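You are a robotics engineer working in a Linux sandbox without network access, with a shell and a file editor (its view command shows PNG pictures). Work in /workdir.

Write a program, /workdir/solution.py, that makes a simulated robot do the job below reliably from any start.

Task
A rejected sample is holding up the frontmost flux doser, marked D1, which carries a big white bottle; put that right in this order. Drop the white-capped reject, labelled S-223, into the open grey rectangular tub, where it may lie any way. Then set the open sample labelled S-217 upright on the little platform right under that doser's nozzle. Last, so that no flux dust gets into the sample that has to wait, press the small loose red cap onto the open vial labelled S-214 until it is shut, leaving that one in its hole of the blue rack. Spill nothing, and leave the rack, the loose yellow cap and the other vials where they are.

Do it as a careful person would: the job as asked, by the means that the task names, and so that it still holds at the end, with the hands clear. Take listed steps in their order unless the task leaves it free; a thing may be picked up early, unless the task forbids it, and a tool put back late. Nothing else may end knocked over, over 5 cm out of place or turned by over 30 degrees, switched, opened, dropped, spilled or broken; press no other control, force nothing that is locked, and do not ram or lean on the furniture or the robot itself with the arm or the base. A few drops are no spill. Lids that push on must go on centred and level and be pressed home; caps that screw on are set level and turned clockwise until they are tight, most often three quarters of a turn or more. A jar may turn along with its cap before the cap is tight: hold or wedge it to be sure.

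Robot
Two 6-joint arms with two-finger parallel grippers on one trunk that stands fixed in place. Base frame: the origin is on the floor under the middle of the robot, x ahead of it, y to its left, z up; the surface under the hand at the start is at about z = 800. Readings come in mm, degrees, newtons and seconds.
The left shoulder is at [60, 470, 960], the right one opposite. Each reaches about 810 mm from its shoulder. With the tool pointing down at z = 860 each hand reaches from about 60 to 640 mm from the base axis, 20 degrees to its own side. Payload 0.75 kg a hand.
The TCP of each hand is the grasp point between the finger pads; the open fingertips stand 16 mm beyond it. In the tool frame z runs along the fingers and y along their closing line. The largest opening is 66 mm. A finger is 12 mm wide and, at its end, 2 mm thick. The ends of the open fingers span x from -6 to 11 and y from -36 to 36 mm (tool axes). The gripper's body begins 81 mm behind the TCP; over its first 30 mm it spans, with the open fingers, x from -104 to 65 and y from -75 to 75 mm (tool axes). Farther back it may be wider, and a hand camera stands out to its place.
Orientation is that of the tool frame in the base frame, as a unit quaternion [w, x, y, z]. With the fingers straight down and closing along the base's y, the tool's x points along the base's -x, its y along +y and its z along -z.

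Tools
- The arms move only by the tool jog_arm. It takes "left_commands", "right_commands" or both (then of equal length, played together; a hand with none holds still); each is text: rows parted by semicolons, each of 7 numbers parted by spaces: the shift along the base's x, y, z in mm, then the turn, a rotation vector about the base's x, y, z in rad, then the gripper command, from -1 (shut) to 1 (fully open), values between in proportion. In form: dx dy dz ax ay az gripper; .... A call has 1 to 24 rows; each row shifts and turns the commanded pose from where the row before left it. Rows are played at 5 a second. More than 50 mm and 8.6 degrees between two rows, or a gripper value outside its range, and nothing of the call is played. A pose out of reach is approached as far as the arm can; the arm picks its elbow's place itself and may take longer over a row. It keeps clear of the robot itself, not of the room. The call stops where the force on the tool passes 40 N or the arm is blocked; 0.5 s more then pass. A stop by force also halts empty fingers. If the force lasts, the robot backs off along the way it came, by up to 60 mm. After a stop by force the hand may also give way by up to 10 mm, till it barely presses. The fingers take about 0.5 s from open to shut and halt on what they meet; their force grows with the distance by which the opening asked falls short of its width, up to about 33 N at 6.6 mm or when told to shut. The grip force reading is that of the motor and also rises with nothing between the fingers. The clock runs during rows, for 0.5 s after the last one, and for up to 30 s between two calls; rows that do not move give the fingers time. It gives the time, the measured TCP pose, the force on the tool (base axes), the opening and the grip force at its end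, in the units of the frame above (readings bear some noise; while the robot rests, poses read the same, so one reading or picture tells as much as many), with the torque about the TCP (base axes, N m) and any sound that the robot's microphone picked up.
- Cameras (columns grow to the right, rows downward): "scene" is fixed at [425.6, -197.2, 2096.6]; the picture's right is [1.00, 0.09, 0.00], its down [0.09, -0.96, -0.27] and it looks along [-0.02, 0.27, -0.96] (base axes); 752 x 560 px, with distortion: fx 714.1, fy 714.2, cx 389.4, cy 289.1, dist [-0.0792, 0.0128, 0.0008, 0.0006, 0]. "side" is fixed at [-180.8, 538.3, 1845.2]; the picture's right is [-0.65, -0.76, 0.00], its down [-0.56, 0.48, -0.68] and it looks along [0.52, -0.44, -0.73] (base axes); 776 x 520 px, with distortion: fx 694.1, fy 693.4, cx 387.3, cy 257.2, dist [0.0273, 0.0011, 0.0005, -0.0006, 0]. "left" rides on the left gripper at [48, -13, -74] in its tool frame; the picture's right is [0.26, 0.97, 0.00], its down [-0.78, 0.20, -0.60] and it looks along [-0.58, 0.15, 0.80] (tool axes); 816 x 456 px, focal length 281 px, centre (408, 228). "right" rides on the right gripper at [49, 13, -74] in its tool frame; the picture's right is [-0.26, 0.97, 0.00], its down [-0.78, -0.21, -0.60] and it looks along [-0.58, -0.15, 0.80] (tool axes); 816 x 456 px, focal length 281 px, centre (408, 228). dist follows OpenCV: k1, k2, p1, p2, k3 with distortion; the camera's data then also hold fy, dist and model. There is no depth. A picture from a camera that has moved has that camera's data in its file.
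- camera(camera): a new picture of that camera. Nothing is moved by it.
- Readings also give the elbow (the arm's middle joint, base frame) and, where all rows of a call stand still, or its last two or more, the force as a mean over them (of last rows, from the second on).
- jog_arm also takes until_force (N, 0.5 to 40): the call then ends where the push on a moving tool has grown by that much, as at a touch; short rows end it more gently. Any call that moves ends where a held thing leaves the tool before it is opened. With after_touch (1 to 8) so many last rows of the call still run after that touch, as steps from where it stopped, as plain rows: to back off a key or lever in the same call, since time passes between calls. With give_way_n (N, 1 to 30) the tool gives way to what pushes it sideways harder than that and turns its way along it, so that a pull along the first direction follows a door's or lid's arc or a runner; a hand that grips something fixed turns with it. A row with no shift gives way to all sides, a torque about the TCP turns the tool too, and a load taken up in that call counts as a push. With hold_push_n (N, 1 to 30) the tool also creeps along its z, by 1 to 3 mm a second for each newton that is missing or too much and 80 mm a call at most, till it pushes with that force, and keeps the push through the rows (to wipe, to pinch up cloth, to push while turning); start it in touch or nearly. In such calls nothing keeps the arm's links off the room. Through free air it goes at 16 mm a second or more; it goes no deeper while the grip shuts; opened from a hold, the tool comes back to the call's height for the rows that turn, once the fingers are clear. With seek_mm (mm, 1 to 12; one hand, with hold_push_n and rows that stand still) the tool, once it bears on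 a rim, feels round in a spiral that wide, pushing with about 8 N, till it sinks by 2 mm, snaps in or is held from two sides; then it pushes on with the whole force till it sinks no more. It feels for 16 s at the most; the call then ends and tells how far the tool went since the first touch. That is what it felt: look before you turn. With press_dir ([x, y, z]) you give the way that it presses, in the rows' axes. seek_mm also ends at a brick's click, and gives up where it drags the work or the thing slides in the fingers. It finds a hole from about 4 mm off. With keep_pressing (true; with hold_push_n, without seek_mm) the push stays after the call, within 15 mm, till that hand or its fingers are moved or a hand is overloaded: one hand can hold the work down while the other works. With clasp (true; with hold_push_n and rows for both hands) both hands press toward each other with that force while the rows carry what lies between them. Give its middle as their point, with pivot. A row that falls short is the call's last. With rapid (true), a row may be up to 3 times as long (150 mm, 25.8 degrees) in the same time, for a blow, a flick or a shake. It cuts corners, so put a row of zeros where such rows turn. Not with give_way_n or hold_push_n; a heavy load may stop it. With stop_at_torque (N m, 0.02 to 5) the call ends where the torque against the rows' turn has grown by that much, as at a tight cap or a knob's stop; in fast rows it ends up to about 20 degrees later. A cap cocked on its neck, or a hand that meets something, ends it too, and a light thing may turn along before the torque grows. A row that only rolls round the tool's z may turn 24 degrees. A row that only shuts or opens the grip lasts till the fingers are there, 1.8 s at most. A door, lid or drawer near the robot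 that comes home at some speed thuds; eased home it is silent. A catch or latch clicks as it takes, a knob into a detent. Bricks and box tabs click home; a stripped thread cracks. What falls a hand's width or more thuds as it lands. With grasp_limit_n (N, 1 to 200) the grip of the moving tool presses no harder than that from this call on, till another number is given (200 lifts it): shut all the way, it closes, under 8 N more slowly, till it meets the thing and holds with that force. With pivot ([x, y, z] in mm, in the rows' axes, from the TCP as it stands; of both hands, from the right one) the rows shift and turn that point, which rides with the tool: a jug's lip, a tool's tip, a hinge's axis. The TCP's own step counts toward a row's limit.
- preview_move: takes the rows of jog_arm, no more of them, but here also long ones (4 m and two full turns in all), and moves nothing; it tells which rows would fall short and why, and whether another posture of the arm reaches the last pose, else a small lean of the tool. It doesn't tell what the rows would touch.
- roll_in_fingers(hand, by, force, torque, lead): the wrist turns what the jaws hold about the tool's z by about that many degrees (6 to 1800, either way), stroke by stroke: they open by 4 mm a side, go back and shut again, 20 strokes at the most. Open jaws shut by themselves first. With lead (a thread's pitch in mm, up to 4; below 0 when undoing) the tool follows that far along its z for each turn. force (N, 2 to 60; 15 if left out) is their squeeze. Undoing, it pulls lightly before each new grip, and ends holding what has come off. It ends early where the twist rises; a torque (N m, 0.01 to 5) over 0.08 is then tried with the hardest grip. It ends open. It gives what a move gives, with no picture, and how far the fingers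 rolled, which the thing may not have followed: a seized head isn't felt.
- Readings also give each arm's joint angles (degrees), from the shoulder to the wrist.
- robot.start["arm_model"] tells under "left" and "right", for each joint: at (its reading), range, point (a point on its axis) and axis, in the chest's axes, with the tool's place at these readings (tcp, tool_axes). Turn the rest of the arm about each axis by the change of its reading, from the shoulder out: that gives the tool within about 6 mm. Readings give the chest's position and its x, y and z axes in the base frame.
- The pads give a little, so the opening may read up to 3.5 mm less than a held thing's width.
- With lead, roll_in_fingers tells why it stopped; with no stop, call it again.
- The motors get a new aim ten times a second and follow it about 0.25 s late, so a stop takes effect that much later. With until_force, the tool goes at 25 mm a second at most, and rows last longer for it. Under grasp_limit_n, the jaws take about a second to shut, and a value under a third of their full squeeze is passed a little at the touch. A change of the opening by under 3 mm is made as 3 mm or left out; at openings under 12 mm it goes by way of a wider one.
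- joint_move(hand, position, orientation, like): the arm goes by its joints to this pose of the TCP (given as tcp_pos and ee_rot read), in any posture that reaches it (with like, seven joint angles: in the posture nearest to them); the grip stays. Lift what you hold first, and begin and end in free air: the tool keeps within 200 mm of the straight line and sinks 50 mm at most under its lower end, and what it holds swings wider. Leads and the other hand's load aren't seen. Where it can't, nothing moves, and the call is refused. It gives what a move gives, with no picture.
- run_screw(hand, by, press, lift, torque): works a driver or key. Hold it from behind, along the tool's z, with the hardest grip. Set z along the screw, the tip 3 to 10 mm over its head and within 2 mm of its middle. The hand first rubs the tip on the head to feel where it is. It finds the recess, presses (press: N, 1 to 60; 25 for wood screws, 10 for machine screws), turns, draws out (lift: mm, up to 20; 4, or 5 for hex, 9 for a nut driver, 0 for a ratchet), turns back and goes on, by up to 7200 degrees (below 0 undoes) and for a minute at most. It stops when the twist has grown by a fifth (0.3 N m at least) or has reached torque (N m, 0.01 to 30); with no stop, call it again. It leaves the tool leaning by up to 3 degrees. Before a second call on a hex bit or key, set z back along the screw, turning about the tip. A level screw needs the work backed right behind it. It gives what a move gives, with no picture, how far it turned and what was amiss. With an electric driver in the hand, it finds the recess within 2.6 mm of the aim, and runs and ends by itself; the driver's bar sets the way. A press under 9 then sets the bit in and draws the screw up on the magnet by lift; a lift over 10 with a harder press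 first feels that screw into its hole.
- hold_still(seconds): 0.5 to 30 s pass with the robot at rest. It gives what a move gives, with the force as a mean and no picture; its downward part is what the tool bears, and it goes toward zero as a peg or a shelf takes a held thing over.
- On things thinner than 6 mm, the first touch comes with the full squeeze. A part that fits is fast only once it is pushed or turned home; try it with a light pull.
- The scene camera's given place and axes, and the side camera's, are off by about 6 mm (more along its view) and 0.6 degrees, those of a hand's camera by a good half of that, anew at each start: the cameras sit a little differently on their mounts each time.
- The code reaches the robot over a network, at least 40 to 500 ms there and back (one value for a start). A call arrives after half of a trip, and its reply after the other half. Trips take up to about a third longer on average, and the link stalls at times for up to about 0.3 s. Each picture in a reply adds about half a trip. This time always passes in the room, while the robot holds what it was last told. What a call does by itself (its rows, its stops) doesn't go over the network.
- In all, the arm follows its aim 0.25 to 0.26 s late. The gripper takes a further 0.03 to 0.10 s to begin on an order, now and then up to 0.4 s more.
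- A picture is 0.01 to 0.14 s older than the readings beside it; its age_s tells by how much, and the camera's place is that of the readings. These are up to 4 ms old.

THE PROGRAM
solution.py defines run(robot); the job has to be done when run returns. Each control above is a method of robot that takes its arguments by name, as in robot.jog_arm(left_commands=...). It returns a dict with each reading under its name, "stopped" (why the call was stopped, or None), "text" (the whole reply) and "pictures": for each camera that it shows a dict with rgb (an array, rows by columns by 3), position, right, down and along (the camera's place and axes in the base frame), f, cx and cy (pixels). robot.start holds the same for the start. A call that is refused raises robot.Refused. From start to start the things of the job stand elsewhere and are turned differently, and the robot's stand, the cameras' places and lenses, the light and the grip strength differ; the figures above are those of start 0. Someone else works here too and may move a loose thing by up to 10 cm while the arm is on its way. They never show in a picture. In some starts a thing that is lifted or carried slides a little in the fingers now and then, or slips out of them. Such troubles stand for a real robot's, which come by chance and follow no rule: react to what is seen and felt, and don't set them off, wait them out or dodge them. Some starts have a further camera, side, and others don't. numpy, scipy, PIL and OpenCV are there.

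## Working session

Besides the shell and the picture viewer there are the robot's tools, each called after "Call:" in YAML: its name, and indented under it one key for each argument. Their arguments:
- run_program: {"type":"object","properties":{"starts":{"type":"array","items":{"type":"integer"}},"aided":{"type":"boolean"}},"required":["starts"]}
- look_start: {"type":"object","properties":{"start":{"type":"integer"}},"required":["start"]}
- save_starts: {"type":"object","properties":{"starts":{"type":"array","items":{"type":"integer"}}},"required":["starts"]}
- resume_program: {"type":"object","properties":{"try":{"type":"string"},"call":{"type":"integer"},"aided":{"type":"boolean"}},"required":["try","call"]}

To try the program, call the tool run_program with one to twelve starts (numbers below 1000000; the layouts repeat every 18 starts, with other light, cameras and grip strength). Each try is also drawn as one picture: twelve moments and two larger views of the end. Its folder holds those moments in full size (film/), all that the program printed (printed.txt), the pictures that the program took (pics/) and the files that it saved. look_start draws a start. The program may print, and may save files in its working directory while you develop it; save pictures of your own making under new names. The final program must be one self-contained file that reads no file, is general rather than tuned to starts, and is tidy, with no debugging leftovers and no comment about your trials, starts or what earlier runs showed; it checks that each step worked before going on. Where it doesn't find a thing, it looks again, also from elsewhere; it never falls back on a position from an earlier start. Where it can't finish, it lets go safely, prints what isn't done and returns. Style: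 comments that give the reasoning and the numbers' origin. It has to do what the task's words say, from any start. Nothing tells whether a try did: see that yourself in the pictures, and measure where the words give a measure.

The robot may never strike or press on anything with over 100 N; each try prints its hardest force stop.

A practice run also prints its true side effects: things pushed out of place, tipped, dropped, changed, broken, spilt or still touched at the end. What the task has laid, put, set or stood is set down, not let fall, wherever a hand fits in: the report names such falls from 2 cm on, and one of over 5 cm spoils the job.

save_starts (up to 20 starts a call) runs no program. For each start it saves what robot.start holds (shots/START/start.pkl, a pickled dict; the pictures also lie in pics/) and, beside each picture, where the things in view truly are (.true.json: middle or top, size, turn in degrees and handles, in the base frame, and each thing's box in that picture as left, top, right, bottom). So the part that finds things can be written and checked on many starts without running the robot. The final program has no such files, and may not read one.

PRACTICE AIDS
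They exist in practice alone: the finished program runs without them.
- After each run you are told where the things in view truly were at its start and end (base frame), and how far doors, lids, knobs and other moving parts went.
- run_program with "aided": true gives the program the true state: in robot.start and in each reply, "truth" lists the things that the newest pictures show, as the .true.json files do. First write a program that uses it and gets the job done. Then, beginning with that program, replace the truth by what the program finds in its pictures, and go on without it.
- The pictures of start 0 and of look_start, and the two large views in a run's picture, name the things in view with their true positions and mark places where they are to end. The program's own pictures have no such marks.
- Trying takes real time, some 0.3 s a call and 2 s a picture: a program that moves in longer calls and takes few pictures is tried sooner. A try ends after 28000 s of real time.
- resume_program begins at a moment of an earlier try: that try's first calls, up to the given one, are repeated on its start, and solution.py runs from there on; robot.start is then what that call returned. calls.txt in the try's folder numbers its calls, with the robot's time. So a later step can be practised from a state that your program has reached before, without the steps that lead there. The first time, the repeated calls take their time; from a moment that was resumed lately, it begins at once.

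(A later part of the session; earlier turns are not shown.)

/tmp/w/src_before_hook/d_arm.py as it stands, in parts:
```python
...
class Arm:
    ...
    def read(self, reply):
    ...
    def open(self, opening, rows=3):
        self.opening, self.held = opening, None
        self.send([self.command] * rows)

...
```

Call:
run_program:
  starts: [509009,510010,511011,512012,513013,514014,515015,516016,517017,518018,519019,520020]

```text
start 509009: the program ran to its end; ended at 225 s after 101 calls; force stops 0; side effects: none; picture: runs/065_start509009/film.png
truly, at the start (base frame, mm): rejected sample vial middle [706.0, 320.0, 1026.0], turned -90.0 degrees; reject tub middle [391.0, 117.0, 856.0], turned 144.0 degrees; sample vial middle [311.0, 208.0, 831.0], turned -127.0 degrees; first doser stand top [706.0, 320.0, 995.0], turned -90.0 degrees; sample vial middle [413.0, -172.0, 835.0], turned -90.0 degrees; jar lid middle [427.0, -475.0, 859.0], turned -90.0 degrees; front clamp shoe middle [471.0, 453.0, 1273.0], slid to -0.0 (shut 0.0, open 4.0); jar lid middle [427.0, -390.0, 859.0], turned -90.0 degrees; front mixer clamp middle [471.0, 434.0, 1268.0], turned to 0.0 degrees (shut 0.0, open 155.0); front mixer cup middle [481.0, 433.0, 1206.0], turned to 0.0 degrees (shut 0.0, open 360.0); limestone jar middle [427.0, -475.0, 831.0], turned -90.0 degrees; iron ore jar middle [427.0, -390.0, 831.0], turned -90.0 degrees; vial cap middle [413.0, -256.0, 865.0], turned -90.0 degrees; vial cap middle [350.0, -300.0, 804.0], turned -90.0 degrees; dosed sample vial middle [413.0, -256.0, 835.0], turned -90.0 degrees; sample spoon middle [462.0, -565.0, 807.0], turned 0.0 degrees
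truly, at the end (base frame, mm): rejected sample vial middle [390.0, 119.0, 835.0], turned -121.0 degrees; reject tub middle [391.0, 117.0, 856.0], turned 144.0 degrees; sample vial middle [707.0, 320.0, 1026.0], turned -134.0 degrees; first doser stand top [706.0, 320.0, 995.0], turned -90.0 degrees; sample vial middle [413.0, -172.0, 835.0], turned -90.0 degrees; front mixer cup middle [481.0, 433.0, 1206.0], turned to 0.0 degrees (shut 0.0, open 360.0); front clamp shoe middle [471.0, 453.0, 1273.0], slid to -0.0 (shut 0.0, open 4.0); front mixer clamp middle [471.0, 434.0, 1268.0], turned to 0.0 degrees (shut 0.0, open 155.0); jar lid middle [427.0, -475.0, 859.0], turned -90.0 degrees; jar lid middle [427.0, -390.0, 859.0], turned -90.0 degrees; limestone jar middle [427.0, -475.0, 831.0], turned -90.0 degrees; iron ore jar middle [427.0, -390.0, 831.0], turned -90.0 degrees; vial cap middle [350.0, -300.0, 804.0], turned -90.0 degrees; vial cap middle [413.0, -256.0, 865.0], turned -90.0 degrees; sponge middle [442.0, -650.0, 816.0]; sample spoon middle [462.0, -565.0, 807.0], turned 0.0 degrees
truly, parts that move: front clamp shoe slides from 0 (shut) to 4 (open) mm: -0 at the start, -0 to -0 on the way, -0 at the end; front mixer clamp turns from 0 (shut) to 155 (open) degrees: 0 at the start, 0 to 0 on the way, 0 at the end; front mixer cup turns from 0 (shut) to 360 (open) degrees: 0 at the start, 0 to 0 on the way, 0 at the end; main switch turns from 0 (shut) to 90 (open) degrees: 90 at the start, 90 to 90 on the way, 90 at the end; reset switch turns from 0 (shut) to 60 (open) degrees: 60 at the start, 60 to 60 on the way, 60 at the end; extraction switch turns from 0 (shut) to 60 (open) degrees: 60 at the start, 60 to 60 on the way, 60 at the end; doser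 dial turns from 0 (shut) to 135 (open) degrees: 0 at the start, 0 to 0 on the way, 0 at the end; grams dial turns from 0 (shut) to 100 (open) degrees: 0 at the start, 0 to 0 on the way, 0 at the end
Done.

start 510010: the program ran to its end; ended at 252 s after 105 calls; force stops 0; side effects: none; picture: runs/065_start510010/film.png
truly, at the start (base frame, mm): rejected sample vial middle [756.0, 320.0, 1026.0], turned -90.0 degrees; reject tub middle [458.0, 22.0, 856.0], turned 104.0 degrees; sample vial middle [331.0, 57.0, 831.0], turned -24.0 degrees; first doser stand top [756.0, 320.0, 995.0], turned -90.0 degrees; sample vial middle [512.0, -172.0, 835.0], turned -90.0 degrees; front mixer cup middle [532.0, 433.0, 1206.0], turned to 0.0 degrees (shut 0.0, open 360.0); front mixer clamp middle [521.0, 434.0, 1268.0], turned to 0.0 degrees (shut 0.0, open 155.0); front clamp shoe middle [521.0, 453.0, 1273.0], slid to -0.0 (shut 0.0, open 4.0); jar lid middle [526.0, -475.0, 859.0], turned -90.0 degrees; jar lid middle [526.0, -390.0, 859.0], turned -90.0 degrees; limestone jar middle [526.0, -475.0, 831.0], turned -90.0 degrees; vial cap middle [400.0, -300.0, 804.0], turned -90.0 degrees; iron ore jar middle [526.0, -390.0, 831.0], turned -90.0 degrees; vial cap middle [512.0, -256.0, 865.0], turned -90.0 degrees; dosed sample vial middle [512.0, -256.0, 835.0], turned -90.0 degrees; reset switch middle [571.0, 278.0, 860.0], turned to 60.0 degrees (shut 0.0, open 60.0)
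truly, at the end (base frame, mm): rejected sample vial middle [459.0, 19.0, 835.0], turned 175.0 degrees; reject tub middle [458.0, 22.0, 856.0], turned 104.0 degrees; sample vial middle [755.0, 320.0, 1026.0], turned 18.0 degrees; first doser stand top [756.0, 320.0, 995.0], turned -90.0 degrees; sample vial middle [513.0, -171.0, 835.0], turned -91.0 degrees; front mixer cup middle [532.0, 433.0, 1206.0], turned to 0.0 degrees (shut 0.0, open 360.0); front clamp shoe middle [521.0, 453.0, 1273.0], slid to -0.0 (shut 0.0, open 4.0); front mixer clamp middle [521.0, 434.0, 1268.0], turned to 0.0 degrees (shut 0.0, open 155.0); jar lid middle [526.0, -475.0, 859.0], turned -90.0 degrees; vial cap middle [400.0, -300.0, 804.0], turned -90.0 degrees; jar lid middle [526.0, -390.0, 859.0], turned -90.0 degrees; limestone jar middle [526.0, -475.0, 831.0], turned -90.0 degrees
truly, parts that move: front mixer cup turns from 0 (shut) to 360 (open) degrees: 0 at the start, 0 to 0 on the way, 0 at the end; front mixer clamp turns from 0 (shut) to 155 (open) degrees: 0 at the start, 0 to 0 on the way, 0 at the end; front clamp shoe slides from 0 (shut) to 4 (open) mm: -0 at the start, -0 to -0 on the way, -0 at the end; reset switch turns from 0 (shut) to 60 (open) degrees: 60 at the start, 60 to 60 on the way, 60 at the end; main switch turns from 0 (shut) to 90 (open) degrees: 90 at the start, 90 to 90 on the way, 90 at the end; extraction switch turns from 0 (shut) to 60 (open) degrees: 60 at the start, 60 to 60 on the way, 60 at the end; doser dial turns from 0 (shut) to 135 (open) degrees: 0 at the start, 0 to 0 on the way, 0 at the end; grams dial turns from 0 (shut) to 100 (open) degrees: 0 at the start, 0 to 0 on the way, 0 at the end
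Done.

start 511011: the program ran to its end; ended at 223 s after 100 calls; force stops 0; side effects: none; picture: runs/065_start511011/film.png
truly, at the start (base frame, mm): rejected sample vial middle [706.0, 320.0, 1026.0], turned -90.0 degrees; reject tub middle [381.0, 31.0, 856.0], turned 42.0 degrees; sample vial middle [294.0, 177.0, 831.0], turned -43.0 degrees; first doser stand top [706.0, 320.0, 995.0], turned -90.0 degrees; sample vial middle [423.0, -172.0, 835.0], turned -90.0 degrees; front mixer cup middle [481.0, 433.0, 1206.0], turned to 0.0 degrees (shut 0.0, open 360.0); front mixer clamp middle [471.0, 434.0, 1268.0], turned to 0.0 degrees (shut 0.0, open 155.0); front clamp shoe middle [471.0, 453.0, 1273.0], slid to -0.0 (shut 0.0, open 4.0); jar lid middle [437.0, -475.0, 859.0], turned -90.0 degrees; jar lid middle [437.0, -390.0, 859.0], turned -90.0 degrees; limestone jar middle [437.0, -475.0, 831.0], turned -90.0 degrees; iron ore jar middle [437.0, -390.0, 831.0], turned -90.0 degrees; vial cap middle [423.0, -256.0, 865.0], turned -90.0 degrees; vial cap middle [350.0, -300.0, 804.0], turned -90.0 degrees; dosed sample vial middle [423.0, -256.0, 835.0], turned -90.0 degrees; sample spoon middle [472.0, -565.0, 807.0], turned 0.0 degrees
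truly, at the end (base frame, mm): rejected sample vial middle [386.0, 27.0, 835.0], turned 172.0 degrees; reject tub middle [381.0, 31.0, 856.0], turned 42.0 degrees; sample vial middle [707.0, 318.0, 1026.0], turned 81.0 degrees; first doser stand top [706.0, 320.0, 995.0], turned -90.0 degrees; sample vial middle [424.0, -173.0, 835.0], turned -90.0 degrees; front mixer cup middle [481.0, 433.0, 1206.0], turned to 0.0 degrees (shut 0.0, open 360.0); front clamp shoe middle [471.0, 453.0, 1273.0], slid to -0.0 (shut 0.0, open 4.0); front mixer clamp middle [471.0, 434.0, 1268.0], turned to 0.0 degrees (shut 0.0, open 155.0); jar lid middle [437.0, -475.0, 859.0], turned -90.0 degrees; jar lid middle [437.0, -390.0, 859.0], turned -90.0 degrees; limestone jar middle [437.0, -475.0, 831.0], turned -90.0 degrees; iron ore jar middle [437.0, -390.0, 831.0], turned -90.0 degrees; vial cap middle [350.0, -300.0, 804.0], turned -90.0 degrees; vial cap middle [423.0, -256.0, 865.0], turned -90.0 degrees; sponge middle [452.0, -650.0, 816.0]
truly, parts that move: front mixer cup turns from 0 (shut) to 360 (open) degrees: 0 at the start, 0 to 0 on the way, 0 at the end; front mixer clamp turns from 0 (shut) to 155 (open) degrees: 0 at the start, 0 to 0 on the way, 0 at the end; front clamp shoe slides from 0 (shut) to 4 (open) mm: -0 at the start, -0 to -0 on the way, -0 at the end; main switch turns from 0 (shut) to 90 (open) degrees: 90 at the start, 90 to 90 on the way, 90 at the end; reset switch turns from 0 (shut) to 60 (open) degrees: 60 at the start, 60 to 60 on the way, 60 at the end; extraction switch turns from 0 (shut) to 60 (open) degrees: 60 at the start, 60 to 60 on the way, 60 at the end; doser dial turns from 0 (shut) to 135 (open) degrees: 0 at the start, 0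 to 0 on the way, 0 at the end; grams dial turns from 0 (shut) to 100 (open) degrees: 0 at the start, 0 to 0 on the way, 0 at the end
Done.

start 512012: the program ran to its end; ended at 215 s after 96 calls; force stops 0; side effects: none; picture: runs/065_start512012/film.png
truly, at the start (base frame, mm): rejected sample vial middle [756.0, 470.0, 1026.0], turned -90.0 degrees; reject tub middle [424.0, 351.0, 856.0], turned 29.0 degrees; sample vial middle [428.0, 266.0, 831.0], turned -106.0 degrees; first doser stand top [756.0, 470.0, 995.0], turned -90.0 degrees; sample vial middle [470.0, -22.0, 835.0], turned -90.0 degrees; front mixer clamp middle [521.0, 584.0, 1268.0], turned to 0.0 degrees (shut 0.0, open 155.0); front mixer cup middle [531.0, 583.0, 1206.0], turned to 0.0 degrees (shut 0.0, open 360.0); jar lid middle [484.0, -325.0, 859.0], turned -90.0 degrees; sponge middle [499.0, -500.0, 816.0]; limestone jar middle [484.0, -325.0, 831.0], turned -90.0 degrees; jar lid middle [484.0, -240.0, 859.0], turned -90.0 degrees; sample spoon middle [519.0, -415.0, 807.0], turned 0.0 degrees; iron ore jar middle [484.0, -240.0, 831.0], turned -90.0 degrees; extraction switch middle [579.0, 360.0, 860.0], turned to 60.0 degrees (shut 0.0, open 60.0); doser dial middle [579.0, 292.0, 860.0], turned to 0.0 degrees (shut 0.0, open 135.0)
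truly, at the end (base frame, mm): rejected sample vial middle [423.0, 353.0, 835.0], turned -80.0 degrees; reject tub middle [424.0, 351.0, 856.0], turned 29.0 degrees; sample vial middle [756.0, 468.0, 1026.0], turned -179.0 degrees; first doser stand top [756.0, 470.0, 995.0], turned -90.0 degrees; sample vial middle [471.0, -21.0, 835.0], turned -90.0 degrees; front mixer cup middle [531.0, 583.0, 1206.0], turned to 0.0 degrees (shut 0.0, open 360.0); front mixer clamp middle [521.0, 584.0, 1268.0], turned to 0.0 degrees (shut 0.0, open 155.0); vial cap middle [423.0, 353.0, 865.0], turned -80.0 degrees; jar lid middle [484.0, -325.0, 859.0], turned -90.0 degrees; sponge middle [499.0, -500.0, 816.0]; limestone jar middle [484.0, -325.0, 831.0], turned -90.0 degrees
truly, parts that move: front mixer clamp turns from 0 (shut) to 155 (open) degrees: 0 at the start, 0 to 0 on the way, 0 at the end; front mixer cup turns from 0 (shut) to 360 (open) degrees: 0 at the start, 0 to 0 on the way, 0 at the end; extraction switch turns from 0 (shut) to 60 (open) degrees: 60 at the start, 60 to 60 on the way, 60 at the end; doser dial turns from 0 (shut) to 135 (open) degrees: 0 at the start, 0 to 0 on the way, 0 at the end; main switch turns from 0 (shut) to 90 (open) degrees: 90 at the start, 90 to 90 on the way, 90 at the end; reset switch turns from 0 (shut) to 60 (open) degrees: 60 at the start, 60 to 60 on the way, 60 at the end; grams dial turns from 0 (shut) to 100 (open) degrees: 0 at the start, 0 to 0 on the way, 0 at the end; dose button slides from 0 (shut) to 4 (open) mm: -0 at the start, -0 to -0 on the way, -0 at the end
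Done.

start 513013: the program ran to its end; ended at 283 s after 149 calls; force stops 0; side effects: none; picture: runs/065_start513013/film.png
truly, at the start (base frame, mm): rejected sample vial middle [706.0, 220.0, 1026.0], turned -90.0 degrees; reject tub middle [356.0, -14.0, 856.0], turned -173.0 degrees; sample vial middle [419.0, 105.0, 831.0], turned -120.0 degrees; first doser stand top [706.0, 220.0, 995.0], turned -90.0 degrees; sample vial middle [557.0, -272.0, 835.0], turned -90.0 degrees; front mixer cup middle [481.0, 333.0, 1206.0], turned to 0.0 degrees (shut 0.0, open 360.0); front mixer clamp middle [471.0, 334.0, 1268.0], turned to 0.0 degrees (shut 0.0, open 155.0); vial cap middle [350.0, -400.0, 804.0], turned -90.0 degrees; jar lid middle [571.0, -490.0, 859.0], turned -90.0 degrees; vial cap middle [557.0, -356.0, 865.0], turned -90.0 degrees; jar lid middle [571.0, -575.0, 859.0], turned -90.0 degrees; iron ore jar middle [571.0, -490.0, 831.0], turned -90.0 degrees; dosed sample vial middle [557.0, -356.0, 835.0], turned -90.0 degrees; limestone jar middle [571.0, -575.0, 831.0], turned -90.0 degrees
truly, at the end (base frame, mm): rejected sample vial middle [355.0, -14.0, 838.0], turned 162.0 degrees; reject tub middle [356.0, -14.0, 856.0], turned -172.0 degrees; sample vial middle [703.0, 220.0, 1026.0], turned -87.0 degrees; first doser stand top [706.0, 220.0, 995.0], turned -90.0 degrees; sample vial middle [558.0, -270.0, 835.0], turned -97.0 degrees; front mixer cup middle [481.0, 333.0, 1206.0], turned to 0.0 degrees (shut 0.0, open 360.0); front mixer clamp middle [471.0, 334.0, 1268.0], turned to 0.0 degrees (shut 0.0, open 155.0); vial cap middle [350.0, -400.0, 804.0], turned -90.0 degrees
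truly, parts that move: front mixer cup turns from 0 (shut) to 360 (open) degrees: 0 at the start, 0 to 0 on the way, 0 at the end; front mixer clamp turns from 0 (shut) to 155 (open) degrees: 0 at the start, 0 to 0 on the way, 0 at the end; main switch turns from 0 (shut) to 90 (open) degrees: 90 at the start, 90 to 90 on the way, 90 at the end; reset switch turns from 0 (shut) to 60 (open) degrees: 60 at the start, 60 to 60 on the way, 60 at the end; extraction switch turns from 0 (shut) to 60 (open) degrees: 60 at the start, 60 to 60 on the way, 60 at the end; doser dial turns from 0 (shut) to 135 (open) degrees: 0 at the start, 0 to 0 on the way, 0 at the end; grams dial turns from 0 (shut) to 100 (open) degrees: 0 at the start, 0 to 0 on the way, 0 at the end; dose button slides from 0 (shut) to 4 (open) mm: -0 at the start, -0 to -0 on the way, -0 at the end
Done.

start 514014: the program ran to its end; ended at 230 s after 98 calls; force stops 0; side effects: none; picture: runs/065_start514014/film.png
truly, at the start (base frame, mm): rejected sample vial middle [706.0, 320.0, 1026.0], turned -90.0 degrees; reject tub middle [413.0, 68.0, 856.0], turned 31.0 degrees; sample vial middle [323.0, 181.0, 831.0], turned 127.0 degrees; first doser stand top [706.0, 320.0, 995.0], turned -90.0 degrees; sample vial middle [430.0, -172.0, 835.0], turned -90.0 degrees; front mixer clamp middle [471.0, 434.0, 1268.0], turned to 0.0 degrees (shut 0.0, open 155.0); front mixer cup middle [481.0, 433.0, 1206.0], turned to 0.0 degrees (shut 0.0, open 360.0); jar lid middle [444.0, -475.0, 859.0], turned -90.0 degrees; jar lid middle [444.0, -390.0, 859.0], turned -90.0 degrees; limestone jar middle [444.0, -475.0, 831.0], turned -90.0 degrees; iron ore jar middle [444.0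, -390.0, 831.0], turned -90.0 degrees; vial cap middle [430.0, -256.0, 865.0], turned -90.0 degrees; vial cap middle [350.0, -300.0, 804.0], turned -90.0 degrees; dosed sample vial middle [430.0, -256.0, 835.0], turned -90.0 degrees; sample spoon middle [479.0, -565.0, 807.0], turned 0.0 degrees; sponge middle [459.0, -650.0, 816.0]
truly, at the end (base frame, mm): rejected sample vial middle [419.0, 58.0, 835.0], turned -163.0 degrees; reject tub middle [413.0, 68.0, 856.0], turned 31.0 degrees; sample vial middle [705.0, 320.0, 1026.0], turned 124.0 degrees; first doser stand top [706.0, 320.0, 995.0], turned -90.0 degrees; sample vial middle [431.0, -173.0, 835.0], turned -90.0 degrees; front mixer cup middle [481.0, 433.0, 1206.0], turned to 0.0 degrees (shut 0.0, open 360.0); front mixer clamp middle [471.0, 434.0, 1268.0], turned to 0.0 degrees (shut 0.0, open 155.0); jar lid middle [444.0, -475.0, 859.0], turned -90.0 degrees; jar lid middle [444.0, -390.0, 859.0], turned -90.0 degrees; limestone jar middle [444.0, -475.0, 831.0], turned -90.0 degrees; iron ore jar middle [444.0, -390.0, 831.0], turned -90.0 degrees; vial cap middle [350.0, -300.0, 804.0], turned -90.0 degrees; vial cap middle [430.0, -256.0, 865.0], turned -90.0 degrees; sponge middle [459.0, -650.0, 816.0]; sample spoon middle [479.0, -565.0, 807.0], turned 0.0 degrees
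truly, parts that move: front mixer clamp turns from 0 (shut) to 155 (open) degrees: 0 at the start, 0 to 0 on the way, 0 at the end; front mixer cup turns from 0 (shut) to 360 (open) degrees: 0 at the start, 0 to 0 on the way, 0 at the end; main switch turns from 0 (shut) to 90 (open) degrees: 90 at the start, 90 to 90 on the way, 90 at the end; reset switch turns from 0 (shut) to 60 (open) degrees: 60 at the start, 60 to 60 on the way, 60 at the end; extraction switch turns from 0 (shut) to 60 (open) degrees: 60 at the start, 60 to 60 on the way, 60 at the end; doser dial turns from 0 (shut) to 135 (open) degrees: 0 at the start, 0 to 0 on the way, 0 at the end; grams dial turns from 0 (shut) to 100 (open) degrees: 0 at the start, 0 to 0 on the way, 0 at the end; dose button slides from 0 (shut) to 4 (open) mm: -0 at the start, -0 to -0 on the way, -0 at the end
Done.

start 515015: the program ran to its end; ended at 230 s after 105 calls; force stops 0; side effects: none; picture: runs/065_start515015/film.png
truly, at the start (base frame, mm): rejected sample vial middle [706.0, 220.0, 1026.0], turned -90.0 degrees; reject tub middle [297.0, -37.0, 856.0], turned 2.0 degrees; sample vial middle [360.0, 84.0, 831.0], turned 149.0 degrees; first doser stand top [706.0, 220.0, 995.0], turned -90.0 degrees; sample vial middle [471.0, -272.0, 835.0], turned -90.0 degrees; front mixer cup middle [482.0, 333.0, 1206.0], turned to 0.0 degrees (shut 0.0, open 360.0); front clamp shoe middle [471.0, 353.0, 1273.0], slid to -0.0 (shut 0.0, open 4.0); front mixer clamp middle [471.0, 334.0, 1268.0], turned to 0.0 degrees (shut 0.0, open 155.0); vial cap middle [350.0, -170.0, 804.0], turned -90.0 degrees; vial cap middle [471.0, -356.0, 865.0], turned -90.0 degrees; rear mixer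 button middle [529.0, -174.0, 856.0], slid to -0.0 (shut 0.0, open 4.0); front mixer button middle [529.0, -126.0, 856.0], slid to -0.0 (shut 0.0, open 4.0); dose button middle [529.0, -78.0, 856.0], slid to -0.0 (shut 0.0, open 4.0); blank vial middle [513.0, -272.0, 835.0], turned -90.0 degrees; dosed sample vial middle [471.0, -356.0, 835.0], turned -90.0 degrees
truly, at the end (base frame, mm): rejected sample vial middle [295.0, -39.0, 835.0], turned 152.0 degrees; reject tub middle [297.0, -37.0, 856.0], turned 2.0 degrees; sample vial middle [706.0, 219.0, 1026.0], turned -93.0 degrees; first doser stand top [706.0, 220.0, 995.0], turned -90.0 degrees; sample vial middle [471.0, -271.0, 835.0], turned -90.0 degrees; front mixer cup middle [482.0, 333.0, 1206.0], turned to 0.0 degrees (shut 0.0, open 360.0); front clamp shoe middle [471.0, 353.0, 1273.0], slid to -0.0 (shut 0.0, open 4.0); front mixer clamp middle [471.0, 334.0, 1268.0], turned to 0.0 degrees (shut 0.0, open 155.0); vial cap middle [350.0, -400.0, 804.0], turned -90.0 degrees; jar lid middle [485.0, -490.0, 859.0], turned -90.0 degrees; jar lid middle [485.0, -575.0, 859.0], turned -90.0 degrees; vial cap middle [471.0, -356.0, 865.0], turned -90.0 degrees; iron ore jar middle [485.0, -490.0, 831.0], turned -90.0 degrees; limestone jar middle [485.0, -575.0, 831.0], turned -90.0 degrees; dosed sample vial middle [471.0, -356.0, 835.0], turned -90.0 degrees
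truly, parts that move: front mixer cup turns from 0 (shut) to 360 (open) degrees: 0 at the start, 0 to 0 on the way, 0 at the end; front clamp shoe slides from 0 (shut) to 4 (open) mm: -0 at the start, -0 to -0 on the way, -0 at the end; front mixer clamp turns from 0 (shut) to 155 (open) degrees: 0 at the start, 0 to 0 on the way, 0 at the end; rear mixer button slides from 0 (shut) to 4 (open) mm: -0 at the start, -0 to -0 on the way, -0 at the end; front mixer button slides from 0 (shut) to 4 (open) mm: -0 at the start, -0 to -0 on the way, -0 at the end; dose button slides from 0 (shut) to 4 (open) mm: -0 at the start, -0 to -0 on the way, -0 at the end; reset switch turns from 0 (shut) to 60 (open) degrees: 60 at the start, 60 to 60 on the way, 60 at the end; main switch turns from 0 (shut) to 90 (open) degrees: 90 at the start, 90 to 90 on the way, 90 at the end
Done.

start 516016: the program ran to its end; ended at 195 s after 96 calls; force stops 0; side effects: none; picture: runs/065_start516016/film.png
truly, at the start (base frame, mm): rejected sample vial middle [756.0, 370.0, 1026.0], turned -90.0 degrees; reject tub middle [406.0, 71.0, 856.0], turned 27.0 degrees; sample vial middle [382.0, 166.0, 831.0], turned 128.0 degrees; first doser stand top [756.0, 370.0, 995.0], turned -90.0 degrees; sample vial middle [480.0, -122.0, 835.0], turned -90.0 degrees; front mixer clamp middle [521.0, 484.0, 1268.0], turned to 0.0 degrees (shut 0.0, open 155.0); front mixer cup middle [532.0, 483.0, 1206.0], turned to 0.0 degrees (shut 0.0, open 360.0); jar lid middle [494.0, -425.0, 859.0], turned -90.0 degrees; jar lid middle [494.0, -340.0, 859.0], turned -90.0 degrees; limestone jar middle [494.0, -425.0, 831.0], turned -90.0 degrees; iron ore jar middle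 [494.0, -340.0, 831.0], turned -90.0 degrees; sponge middle [509.0, -600.0, 816.0]; vial cap middle [400.0, -250.0, 804.0], turned -90.0 degrees; vial cap middle [480.0, -206.0, 865.0], turned -90.0 degrees; sample spoon middle [529.0, -515.0, 807.0], turned 0.0 degrees
truly, at the end (base frame, mm): rejected sample vial middle [406.0, 60.0, 835.0], turned 177.0 degrees; reject tub middle [406.0, 71.0, 856.0], turned 27.0 degrees; sample vial middle [757.0, 370.0, 1026.0], turned -128.0 degrees; first doser stand top [756.0, 370.0, 995.0], turned -90.0 degrees; sample vial middle [480.0, -123.0, 835.0], turned -90.0 degrees; front mixer cup middle [532.0, 483.0, 1206.0], turned to 0.0 degrees (shut 0.0, open 360.0); front mixer clamp middle [521.0, 484.0, 1268.0], turned to 0.0 degrees (shut 0.0, open 155.0); jar lid middle [494.0, -425.0, 859.0], turned -90.0 degrees; limestone jar middle [494.0, -425.0, 831.0], turned -90.0 degrees; jar lid middle [494.0, -340.0, 859.0], turned -90.0 degrees; sponge middle [509.0, -600.0, 816.0]
truly, parts that move: front mixer clamp turns from 0 (shut) to 155 (open) degrees: 0 at the start, 0 to 0 on the way, 0 at the end; front mixer cup turns from 0 (shut) to 360 (open) degrees: 0 at the start, 0 to 0 on the way, 0 at the end; reset switch turns from 0 (shut) to 60 (open) degrees: 60 at the start, 60 to 60 on the way, 60 at the end; extraction switch turns from 0 (shut) to 60 (open) degrees: 60 at the start, 60 to 60 on the way, 60 at the end; main switch turns from 0 (shut) to 90 (open) degrees: 90 at the start, 90 to 90 on the way, 90 at the end; doser dial turns from 0 (shut) to 135 (open) degrees: 0 at the start, 0 to 0 on the way, 0 at the end; grams dial turns from 0 (shut) to 100 (open) degrees: 0 at the start, 0 to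 0 on the way, 0 at the end; dose button slides from 0 (shut) to 4 (open) mm: -0 at the start, -0 to -0 on the way, -0 at the end
Done.

start 517017: the program ran to its end; ended at 225 s after 107 calls; force stops 0; side effects: none; picture: runs/065_start517017/film.png
truly, at the start (base frame, mm): rejected sample vial middle [706.0, 220.0, 1026.0], turned -90.0 degrees; reject tub middle [350.0, -71.0, 856.0], turned -57.0 degrees; sample vial middle [401.0, 72.0, 831.0], turned -36.0 degrees; first doser stand top [706.0, 220.0, 995.0], turned -90.0 degrees; sample vial middle [546.0, -272.0, 835.0], turned -90.0 degrees; front mixer cup middle [481.0, 333.0, 1206.0], turned to 0.0 degrees (shut 0.0, open 360.0); front mixer clamp middle [471.0, 334.0, 1268.0], turned to 0.0 degrees (shut 0.0, open 155.0); vial cap middle [350.0, -400.0, 804.0], turned -90.0 degrees; jar lid middle [560.0, -490.0, 859.0], turned -90.0 degrees; vial cap middle [546.0, -356.0, 865.0], turned -90.0 degrees; jar lid middle [560.0, -575.0, 859.0], turned -90.0 degrees; iron ore jar middle [560.0, -490.0, 831.0], turned -90.0 degrees; dosed sample vial middle [546.0, -356.0, 835.0], turned -90.0 degrees; limestone jar middle [560.0, -575.0, 831.0], turned -90.0 degrees; small vial rack middle [567.0, -335.0, 821.0], turned -90.0 degrees
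truly, at the end (base frame, mm): rejected sample vial middle [350.0, -70.0, 835.0], turned 158.0 degrees; reject tub middle [350.0, -71.0, 856.0], turned -57.0 degrees; sample vial middle [703.0, 220.0, 1026.0], turned 4.0 degrees; first doser stand top [706.0, 220.0, 995.0], turned -90.0 degrees; sample vial middle [547.0, -271.0, 835.0], turned -92.0 degrees; vial cap middle [350.0, -400.0, 804.0], turned -90.0 degrees; front mixer cup middle [481.0, 333.0, 1206.0], turned to 0.0 degrees (shut 0.0, open 360.0); front mixer clamp middle [471.0, 334.0, 1268.0], turned to 0.0 degrees (shut 0.0, open 155.0); jar lid middle [560.0, -490.0, 859.0], turned -90.0 degrees
truly, parts that move: front mixer cup turns from 0 (shut) to 360 (open) degrees: 0 at the start, 0 to 0 on the way, 0 at the end; front mixer clamp turns from 0 (shut) to 155 (open) degrees: 0 at the start, 0 to 0 on the way, 0 at the end; extraction switch turns from 0 (shut) to 60 (open) degrees: 60 at the start, 60 to 60 on the way, 60 at the end; reset switch turns from 0 (shut) to 60 (open) degrees: 60 at the start, 60 to 60 on the way, 60 at the end; main switch turns from 0 (shut) to 90 (open) degrees: 90 at the start, 90 to 90 on the way, 90 at the end; doser dial turns from 0 (shut) to 135 (open) degrees: 0 at the start, 0 to 0 on the way, 0 at the end; grams dial turns from 0 (shut) to 100 (open) degrees: 0 at the start, 0 to 0 on the way, 0 at the end; dose button slides from 0 (shut) to 4 (open) mm: -0 at the start, -0 to -0 on the way, -0 at the end
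Done.

start 518018: the program ran to its end; ended at 257 s after 116 calls; force stops 0; side effects: none; picture: runs/065_start518018/film.png
truly, at the start (base frame, mm): rejected sample vial middle [706.0, 220.0, 1026.0], turned -90.0 degrees; reject tub middle [274.0, -103.0, 856.0], turned -4.0 degrees; sample vial middle [372.0, 17.0, 831.0], turned -88.0 degrees; first doser stand top [706.0, 220.0, 995.0], turned -90.0 degrees; sample vial middle [431.0, -272.0, 835.0], turned -90.0 degrees; front mixer cup middle [482.0, 333.0, 1206.0], turned to 0.0 degrees (shut 0.0, open 360.0); front clamp shoe middle [471.0, 353.0, 1273.0], slid to -0.0 (shut 0.0, open 4.0); front mixer clamp middle [471.0, 334.0, 1268.0], turned to 0.0 degrees (shut 0.0, open 155.0); vial cap middle [350.0, -170.0, 804.0], turned -90.0 degrees; vial cap middle [431.0, -356.0, 865.0], turned -90.0 degrees
truly, at the end (base frame, mm): rejected sample vial middle [272.0, -116.0, 835.0], turned 152.0 degrees; reject tub middle [274.0, -103.0, 856.0], turned -4.0 degrees; sample vial middle [705.0, 219.0, 1026.0], turned 10.0 degrees; first doser stand top [706.0, 220.0, 995.0], turned -90.0 degrees; sample vial middle [431.0, -271.0, 835.0], turned -86.0 degrees; vial cap middle [350.0, -400.0, 804.0], turned -90.0 degrees; jar lid middle [445.0, -490.0, 859.0], turned -90.0 degrees; vial cap middle [431.0, -356.0, 865.0], turned -90.0 degrees; front mixer cup middle [482.0, 333.0, 1206.0], turned to 0.0 degrees (shut 0.0, open 360.0); front clamp shoe middle [471.0, 353.0, 1273.0], slid to -0.0 (shut 0.0, open 4.0); jar lid middle [445.0, -575.0, 859.0], turned -90.0 degrees; front mixer clamp middle [471.0, 334.0, 1268.0], turned to 0.0 degrees (shut 0.0, open 155.0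); iron ore jar middle [445.0, -490.0, 831.0], turned -90.0 degrees; dosed sample vial middle [431.0, -356.0, 835.0], turned -90.0 degrees; limestone jar middle [445.0, -575.0, 831.0], turned -90.0 degrees; vial cap middle [431.0, -271.0, 865.0], turned -139.0 degrees
truly, parts that move: front mixer cup turns from 0 (shut) to 360 (open) degrees: 0 at the start, 0 to 0 on the way, 0 at the end; front clamp shoe slides from 0 (shut) to 4 (open) mm: -0 at the start, -0 to -0 on the way, -0 at the end; front mixer clamp turns from 0 (shut) to 155 (open) degrees: 0 at the start, 0 to 0 on the way, 0 at the end; main switch turns from 0 (shut) to 90 (open) degrees: 90 at the start, 90 to 90 on the way, 90 at the end; extraction switch turns from 0 (shut) to 60 (open) degrees: 60 at the start, 60 to 60 on the way, 60 at the end; reset switch turns from 0 (shut) to 60 (open) degrees: 60 at the start, 60 to 60 on the way, 60 at the end; doser dial turns from 0 (shut) to 135 (open) degrees: 0 at the start, 0 to 0 on the way, 0 at the end; grams dial turns from 0 (shut) to 100 (open) degrees: 0 at the start, 0 to 0 on the way, 0 at the end
Done.

start 519019: the program ran to its end; ended at 314 s after 119 calls; force stops 0; side effects: none; picture: runs/065_start519019/film.png
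truly, at the start (base frame, mm): rejected sample vial middle [706.0, 220.0, 1026.0], turned -90.0 degrees; reject tub middle [308.0, 85.0, 856.0], turned 179.0 degrees; sample vial middle [426.0, 106.0, 831.0], turned 147.0 degrees; first doser stand top [706.0, 220.0, 995.0], turned -90.0 degrees; sample vial middle [463.0, -272.0, 835.0], turned -90.0 degrees; front mixer cup middle [481.0, 333.0, 1206.0], turned to 0.0 degrees (shut 0.0, open 360.0); front clamp shoe middle [471.0, 353.0, 1273.0], slid to -0.0 (shut 0.0, open 4.0); front mixer clamp middle [471.0, 334.0, 1268.0], turned to 0.0 degrees (shut 0.0, open 155.0); jar lid middle [477.0, -490.0, 859.0], turned -90.0 degrees; vial cap middle [463.0, -356.0, 865.0], turned -90.0 degrees; jar lid middle [477.0, -575.0, 859.0], turned -90.0 degrees; vial cap middle [350.0, -400.0, 804.0], turned -90.0 degrees; iron ore jar middle [477.0, -490.0, 831.0], turned -90.0 degrees; dosed sample vial middle [463.0, -356.0, 835.0], turned -90.0 degrees; limestone jar middle [477.0, -575.0, 831.0], turned -90.0 degrees; small vial rack middle [484.0, -335.0, 821.0], turned -90.0 degrees
truly, at the end (base frame, mm): rejected sample vial middle [304.0, 84.0, 835.0], turned -138.0 degrees; reject tub middle [308.0, 85.0, 856.0], turned 179.0 degrees; sample vial middle [705.0, 219.0, 1026.0], turned -171.0 degrees; first doser stand top [706.0, 220.0, 995.0], turned -90.0 degrees; sample vial middle [464.0, -271.0, 835.0], turned -94.0 degrees; front mixer cup middle [481.0, 333.0, 1206.0], turned to 0.0 degrees (shut 0.0, open 360.0); front clamp shoe middle [471.0, 353.0, 1273.0], slid to -0.0 (shut 0.0, open 4.0); front mixer clamp middle [471.0, 334.0, 1268.0], turned to 0.0 degrees (shut 0.0, open 155.0); vial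 cap middle [350.0, -400.0, 804.0], turned -90.0 degrees; jar lid middle [477.0, -490.0, 859.0], turned -90.0 degrees; jar lid middle [477.0, -575.0, 859.0], turned -90.0 degrees; vial cap middle [463.0, -356.0, 865.0], turned -90.0 degrees; iron ore jar middle [477.0, -490.0, 831.0], turned -90.0 degrees; limestone jar middle [477.0, -575.0, 831.0], turned -90.0 degrees; dosed sample vial middle [463.0, -356.0, 835.0], turned -90.0 degrees
truly, parts that move: front mixer cup turns from 0 (shut) to 360 (open) degrees: 0 at the start, 0 to 0 on the way, 0 at the end; front clamp shoe slides from 0 (shut) to 4 (open) mm: -0 at the start, -0 to -0 on the way, -0 at the end; front mixer clamp turns from 0 (shut) to 155 (open) degrees: 0 at the start, 0 to 0 on the way, 0 at the end; reset switch turns from 0 (shut) to 60 (open) degrees: 60 at the start, 60 to 60 on the way, 60 at the end; main switch turns from 0 (shut) to 90 (open) degrees: 90 at the start, 90 to 90 on the way, 90 at the end; extraction switch turns from 0 (shut) to 60 (open) degrees: 60 at the start, 60 to 60 on the way, 60 at the end; doser dial turns from 0 (shut) to 135 (open) degrees: 0 at the start, 0 to 0 on the way, 0 at the end; grams dial turns from 0 (shut) to 100 (open) degrees: 0 at the start, 0 to 0 on the way, 0 at the end
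Done.

start 520020: the program ran to its end; ended at 242 s after 105 calls; force stops 0; side effects: none; picture: runs/065_start520020/film.png
truly, at the start (base frame, mm): rejected sample vial middle [706.0, 320.0, 1026.0], turned -90.0 degrees; reject tub middle [361.0, 139.0, 856.0], turned 121.0 degrees; sample vial middle [330.0, 223.0, 831.0], turned -90.0 degrees; first doser stand top [706.0, 320.0, 995.0], turned -90.0 degrees; sample vial middle [501.0, -139.0, 835.0], turned -90.0 degrees; front mixer cup middle [481.0, 433.0, 1206.0], turned to 0.0 degrees (shut 0.0, open 360.0); front mixer clamp middle [471.0, 434.0, 1268.0], turned to 0.0 degrees (shut 0.0, open 155.0); jar lid middle [515.0, -442.0, 859.0], turned -90.0 degrees; jar lid middle [515.0, -357.0, 859.0], turned -90.0 degrees; vial cap middle [350.0, -300.0, 804.0], turned -90.0 degrees; limestone jar middle [515.0, -442.0, 831.0], turned -90.0 degrees; iron ore jar middle [515.0, -357.0, 831.0], turned -90.0 degrees; reset switch middle [521.0, 278.0, 860.0], turned to 60.0 degrees (shut 0.0, open 60.0); vial cap middle [501.0, -223.0, 865.0], turned -90.0 degrees; sponge middle [530.0, -617.0, 816.0]; vial cap middle [706.0, 320.0, 1056.0], turned -90.0 degrees
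truly, at the end (base frame, mm): rejected sample vial middle [359.0, 140.0, 835.0], turned -114.0 degrees; reject tub middle [361.0, 139.0, 856.0], turned 121.0 degrees; sample vial middle [705.0, 319.0, 1026.0], turned -5.0 degrees; first doser stand top [706.0, 320.0, 995.0], turned -90.0 degrees; sample vial middle [502.0, -138.0, 835.0], turned -89.0 degrees; front mixer cup middle [481.0, 433.0, 1206.0], turned to 0.0 degrees (shut 0.0, open 360.0); front mixer clamp middle [471.0, 434.0, 1268.0], turned to 0.0 degrees (shut 0.0, open 155.0); vial cap middle [350.0, -300.0, 804.0], turned -90.0 degrees; jar lid middle [515.0, -442.0, 859.0], turned -90.0 degrees; jar lid middle [515.0, -357.0, 859.0], turned -90.0 degrees; limestone jar middle [515.0, -442.0, 831.0], turned -90.0 degrees
truly, parts that move: front mixer cup turns from 0 (shut) to 360 (open) degrees: 0 at the start, 0 to 0 on the way, 0 at the end; front mixer clamp turns from 0 (shut) to 155 (open) degrees: 0 at the start, 0 to 0 on the way, 0 at the end; reset switch turns from 0 (shut) to 60 (open) degrees: 60 at the start, 60 to 60 on the way, 60 at the end; main switch turns from 0 (shut) to 90 (open) degrees: 90 at the start, 90 to 90 on the way, 90 at the end; extraction switch turns from 0 (shut) to 60 (open) degrees: 60 at the start, 60 to 60 on the way, 60 at the end; doser dial turns from 0 (shut) to 135 (open) degrees: 0 at the start, 0 to 0 on the way, 0 at the end; grams dial turns from 0 (shut) to 100 (open) degrees: 0 at the start, 0 to 0 on the way, 0 at the end; dose button slides from 0 (shut) to 4 (open) mm: -0 at the start, -0 to -0 on the way, -0 at the end
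Done.
```

```bash
cd /workdir; cat > /tmp/w/endv.py <<'EOF'
import cv2,glob,numpy as np,sys
tiles=[]
for r in sorted(glob.glob('/workdir/runs/%s_*'%sys.argv[1])):
    R=sorted(glob.glob(r+'/pics/*_right.png'))[-1]; L=sorted(glob.glob(r+'/pics/*_left.png'))[-1]
    a=cv2.imread(R); b=cv2.imread(L)
    m=(a[...,2].astype(int)-a[...,:2].max(2))>45
    n,lab,st,c=cv2.connectedComponentsWithStats(m.astype(np.uint8))
    k=1+np.argmin([np.hypot(*(c[i]-[400,130]))-0.1*min(st[i,4],3000) for i in range(1,n)]); u,v=c[k]
    Rr=80;Z=1.5
    ta=cv2.warpAffine(a,np.array([[Z,0,-Z*(u-Rr)],[0,Z,-Z*(v-Rr)]]),(240,240),flags=cv2.INTER_CUBIC)[::-1,::-1]
    tb=cv2.resize(b[0:400,250:570],(192,240))[::-1,::-1]
    t=np.ascontiguousarray(np.hstack([ta,tb])); cv2.putText(t,r.split('start')[1]+' '+open(r+'/printed.txt').read().strip()[:12],(3,14),0,0.5,(0,255,255),1)
    tiles.append(t)
while len(tiles)%3: tiles.append(0*tiles[0])
cv2.imwrite('/workdir/view/a.png',np.vstack([np.hstack(tiles[i:i+3]) for i in range(0,len(tiles),3)]))
EOF
python3 /tmp/w/endv.py 065
```

```text
(no output)
```

View /workdir/view/a.png

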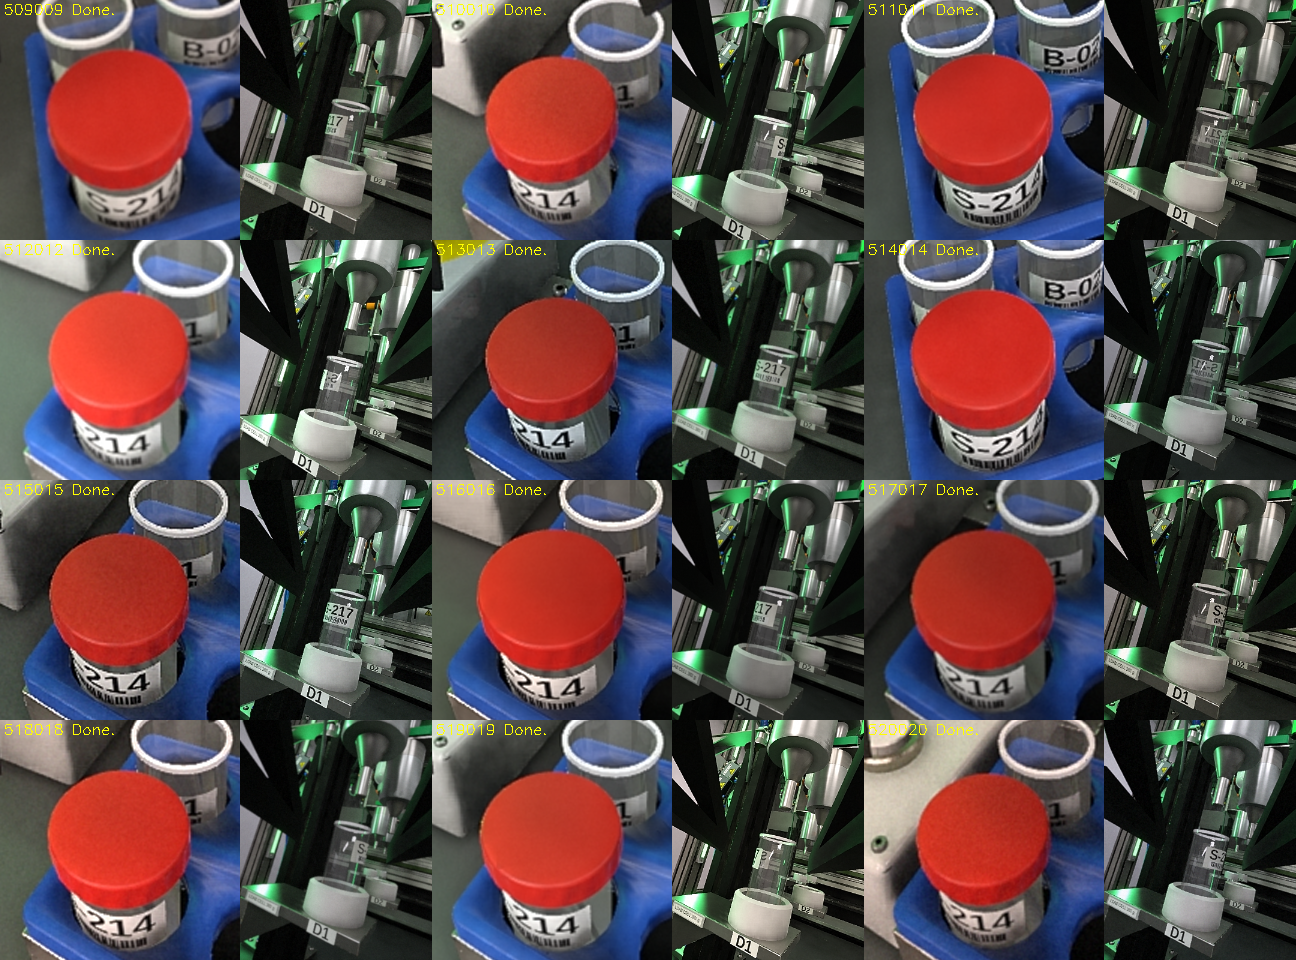

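```bash
cd /workdir; for r in runs/065_*; do echo -n "${r##*start}: "; ls $r/pics/*.png | sed 's/.*\///; s/\.png//' | grep -v '^000' | sed 's/_left/L/; s/_right/R/; s/_scene/S/; s/_side/D/' | sed 's/^[0-9]*//' | tr -d '\n'; echo; done; python3 - <<'EOF'
import cv2,glob,numpy as np
fs=[f for f in sorted(glob.glob('/workdir/runs/065_start513013/pics/*_right.png'))][1:]
tiles=[]
for f in fs:
    a=cv2.resize(cv2.imread(f)[0:330,200:620],(280,220))[::-1,::-1].copy()
    cv2.putText(a,f.split('/')[-1][:3],(3,14),0,0.5,(0,255,255),1); tiles.append(a)
while len(tiles)%5: tiles.append(0*tiles[0])
cv2.imwrite('/workdir/view/a.png',np.vstack([np.hstack(tiles[i:i+5]) for i in range(0,len(tiles),5)]))
EOF
```

```text
509009: SLLLLLSSSLLLLLLLSRRRRRRRRRRR
510010: SLLLLLSSSLLLLLLLSRRRRRRRRRRRR
511011: SLLLLLSSSLLLLLLLSRRRRRRRRRRR
512012: SLLLLLSSSLLLLLLLSRRRRRRRRRRR
513013: SLLLLLSSSLLLLLLLLLSRRRRRRRRRRRRSRRRRRRRRRRR
514014: SLLLLLSSSLLLLLLLSRRRRRRRRRRRR
515015: SLLLLLLSSSLLLLLLLSRRRRRRRRRRRR
516016: SLLLLLSSSLLLLLLLSRRRRRRRRRRR
517017: SLLLLLSSSLLLLLLLLLSRRRRRRRRRRRRR
518018: SLLLLLLSSLSSSLLLLLLLSRRRRRRRRRRRR
519019: SLLLLLLSSSLLLSLLLLLLLLSRRRRRRRRRRR
520020: SLLLLLSSSLLLLLLLSRRRRRRRRRRRR
```

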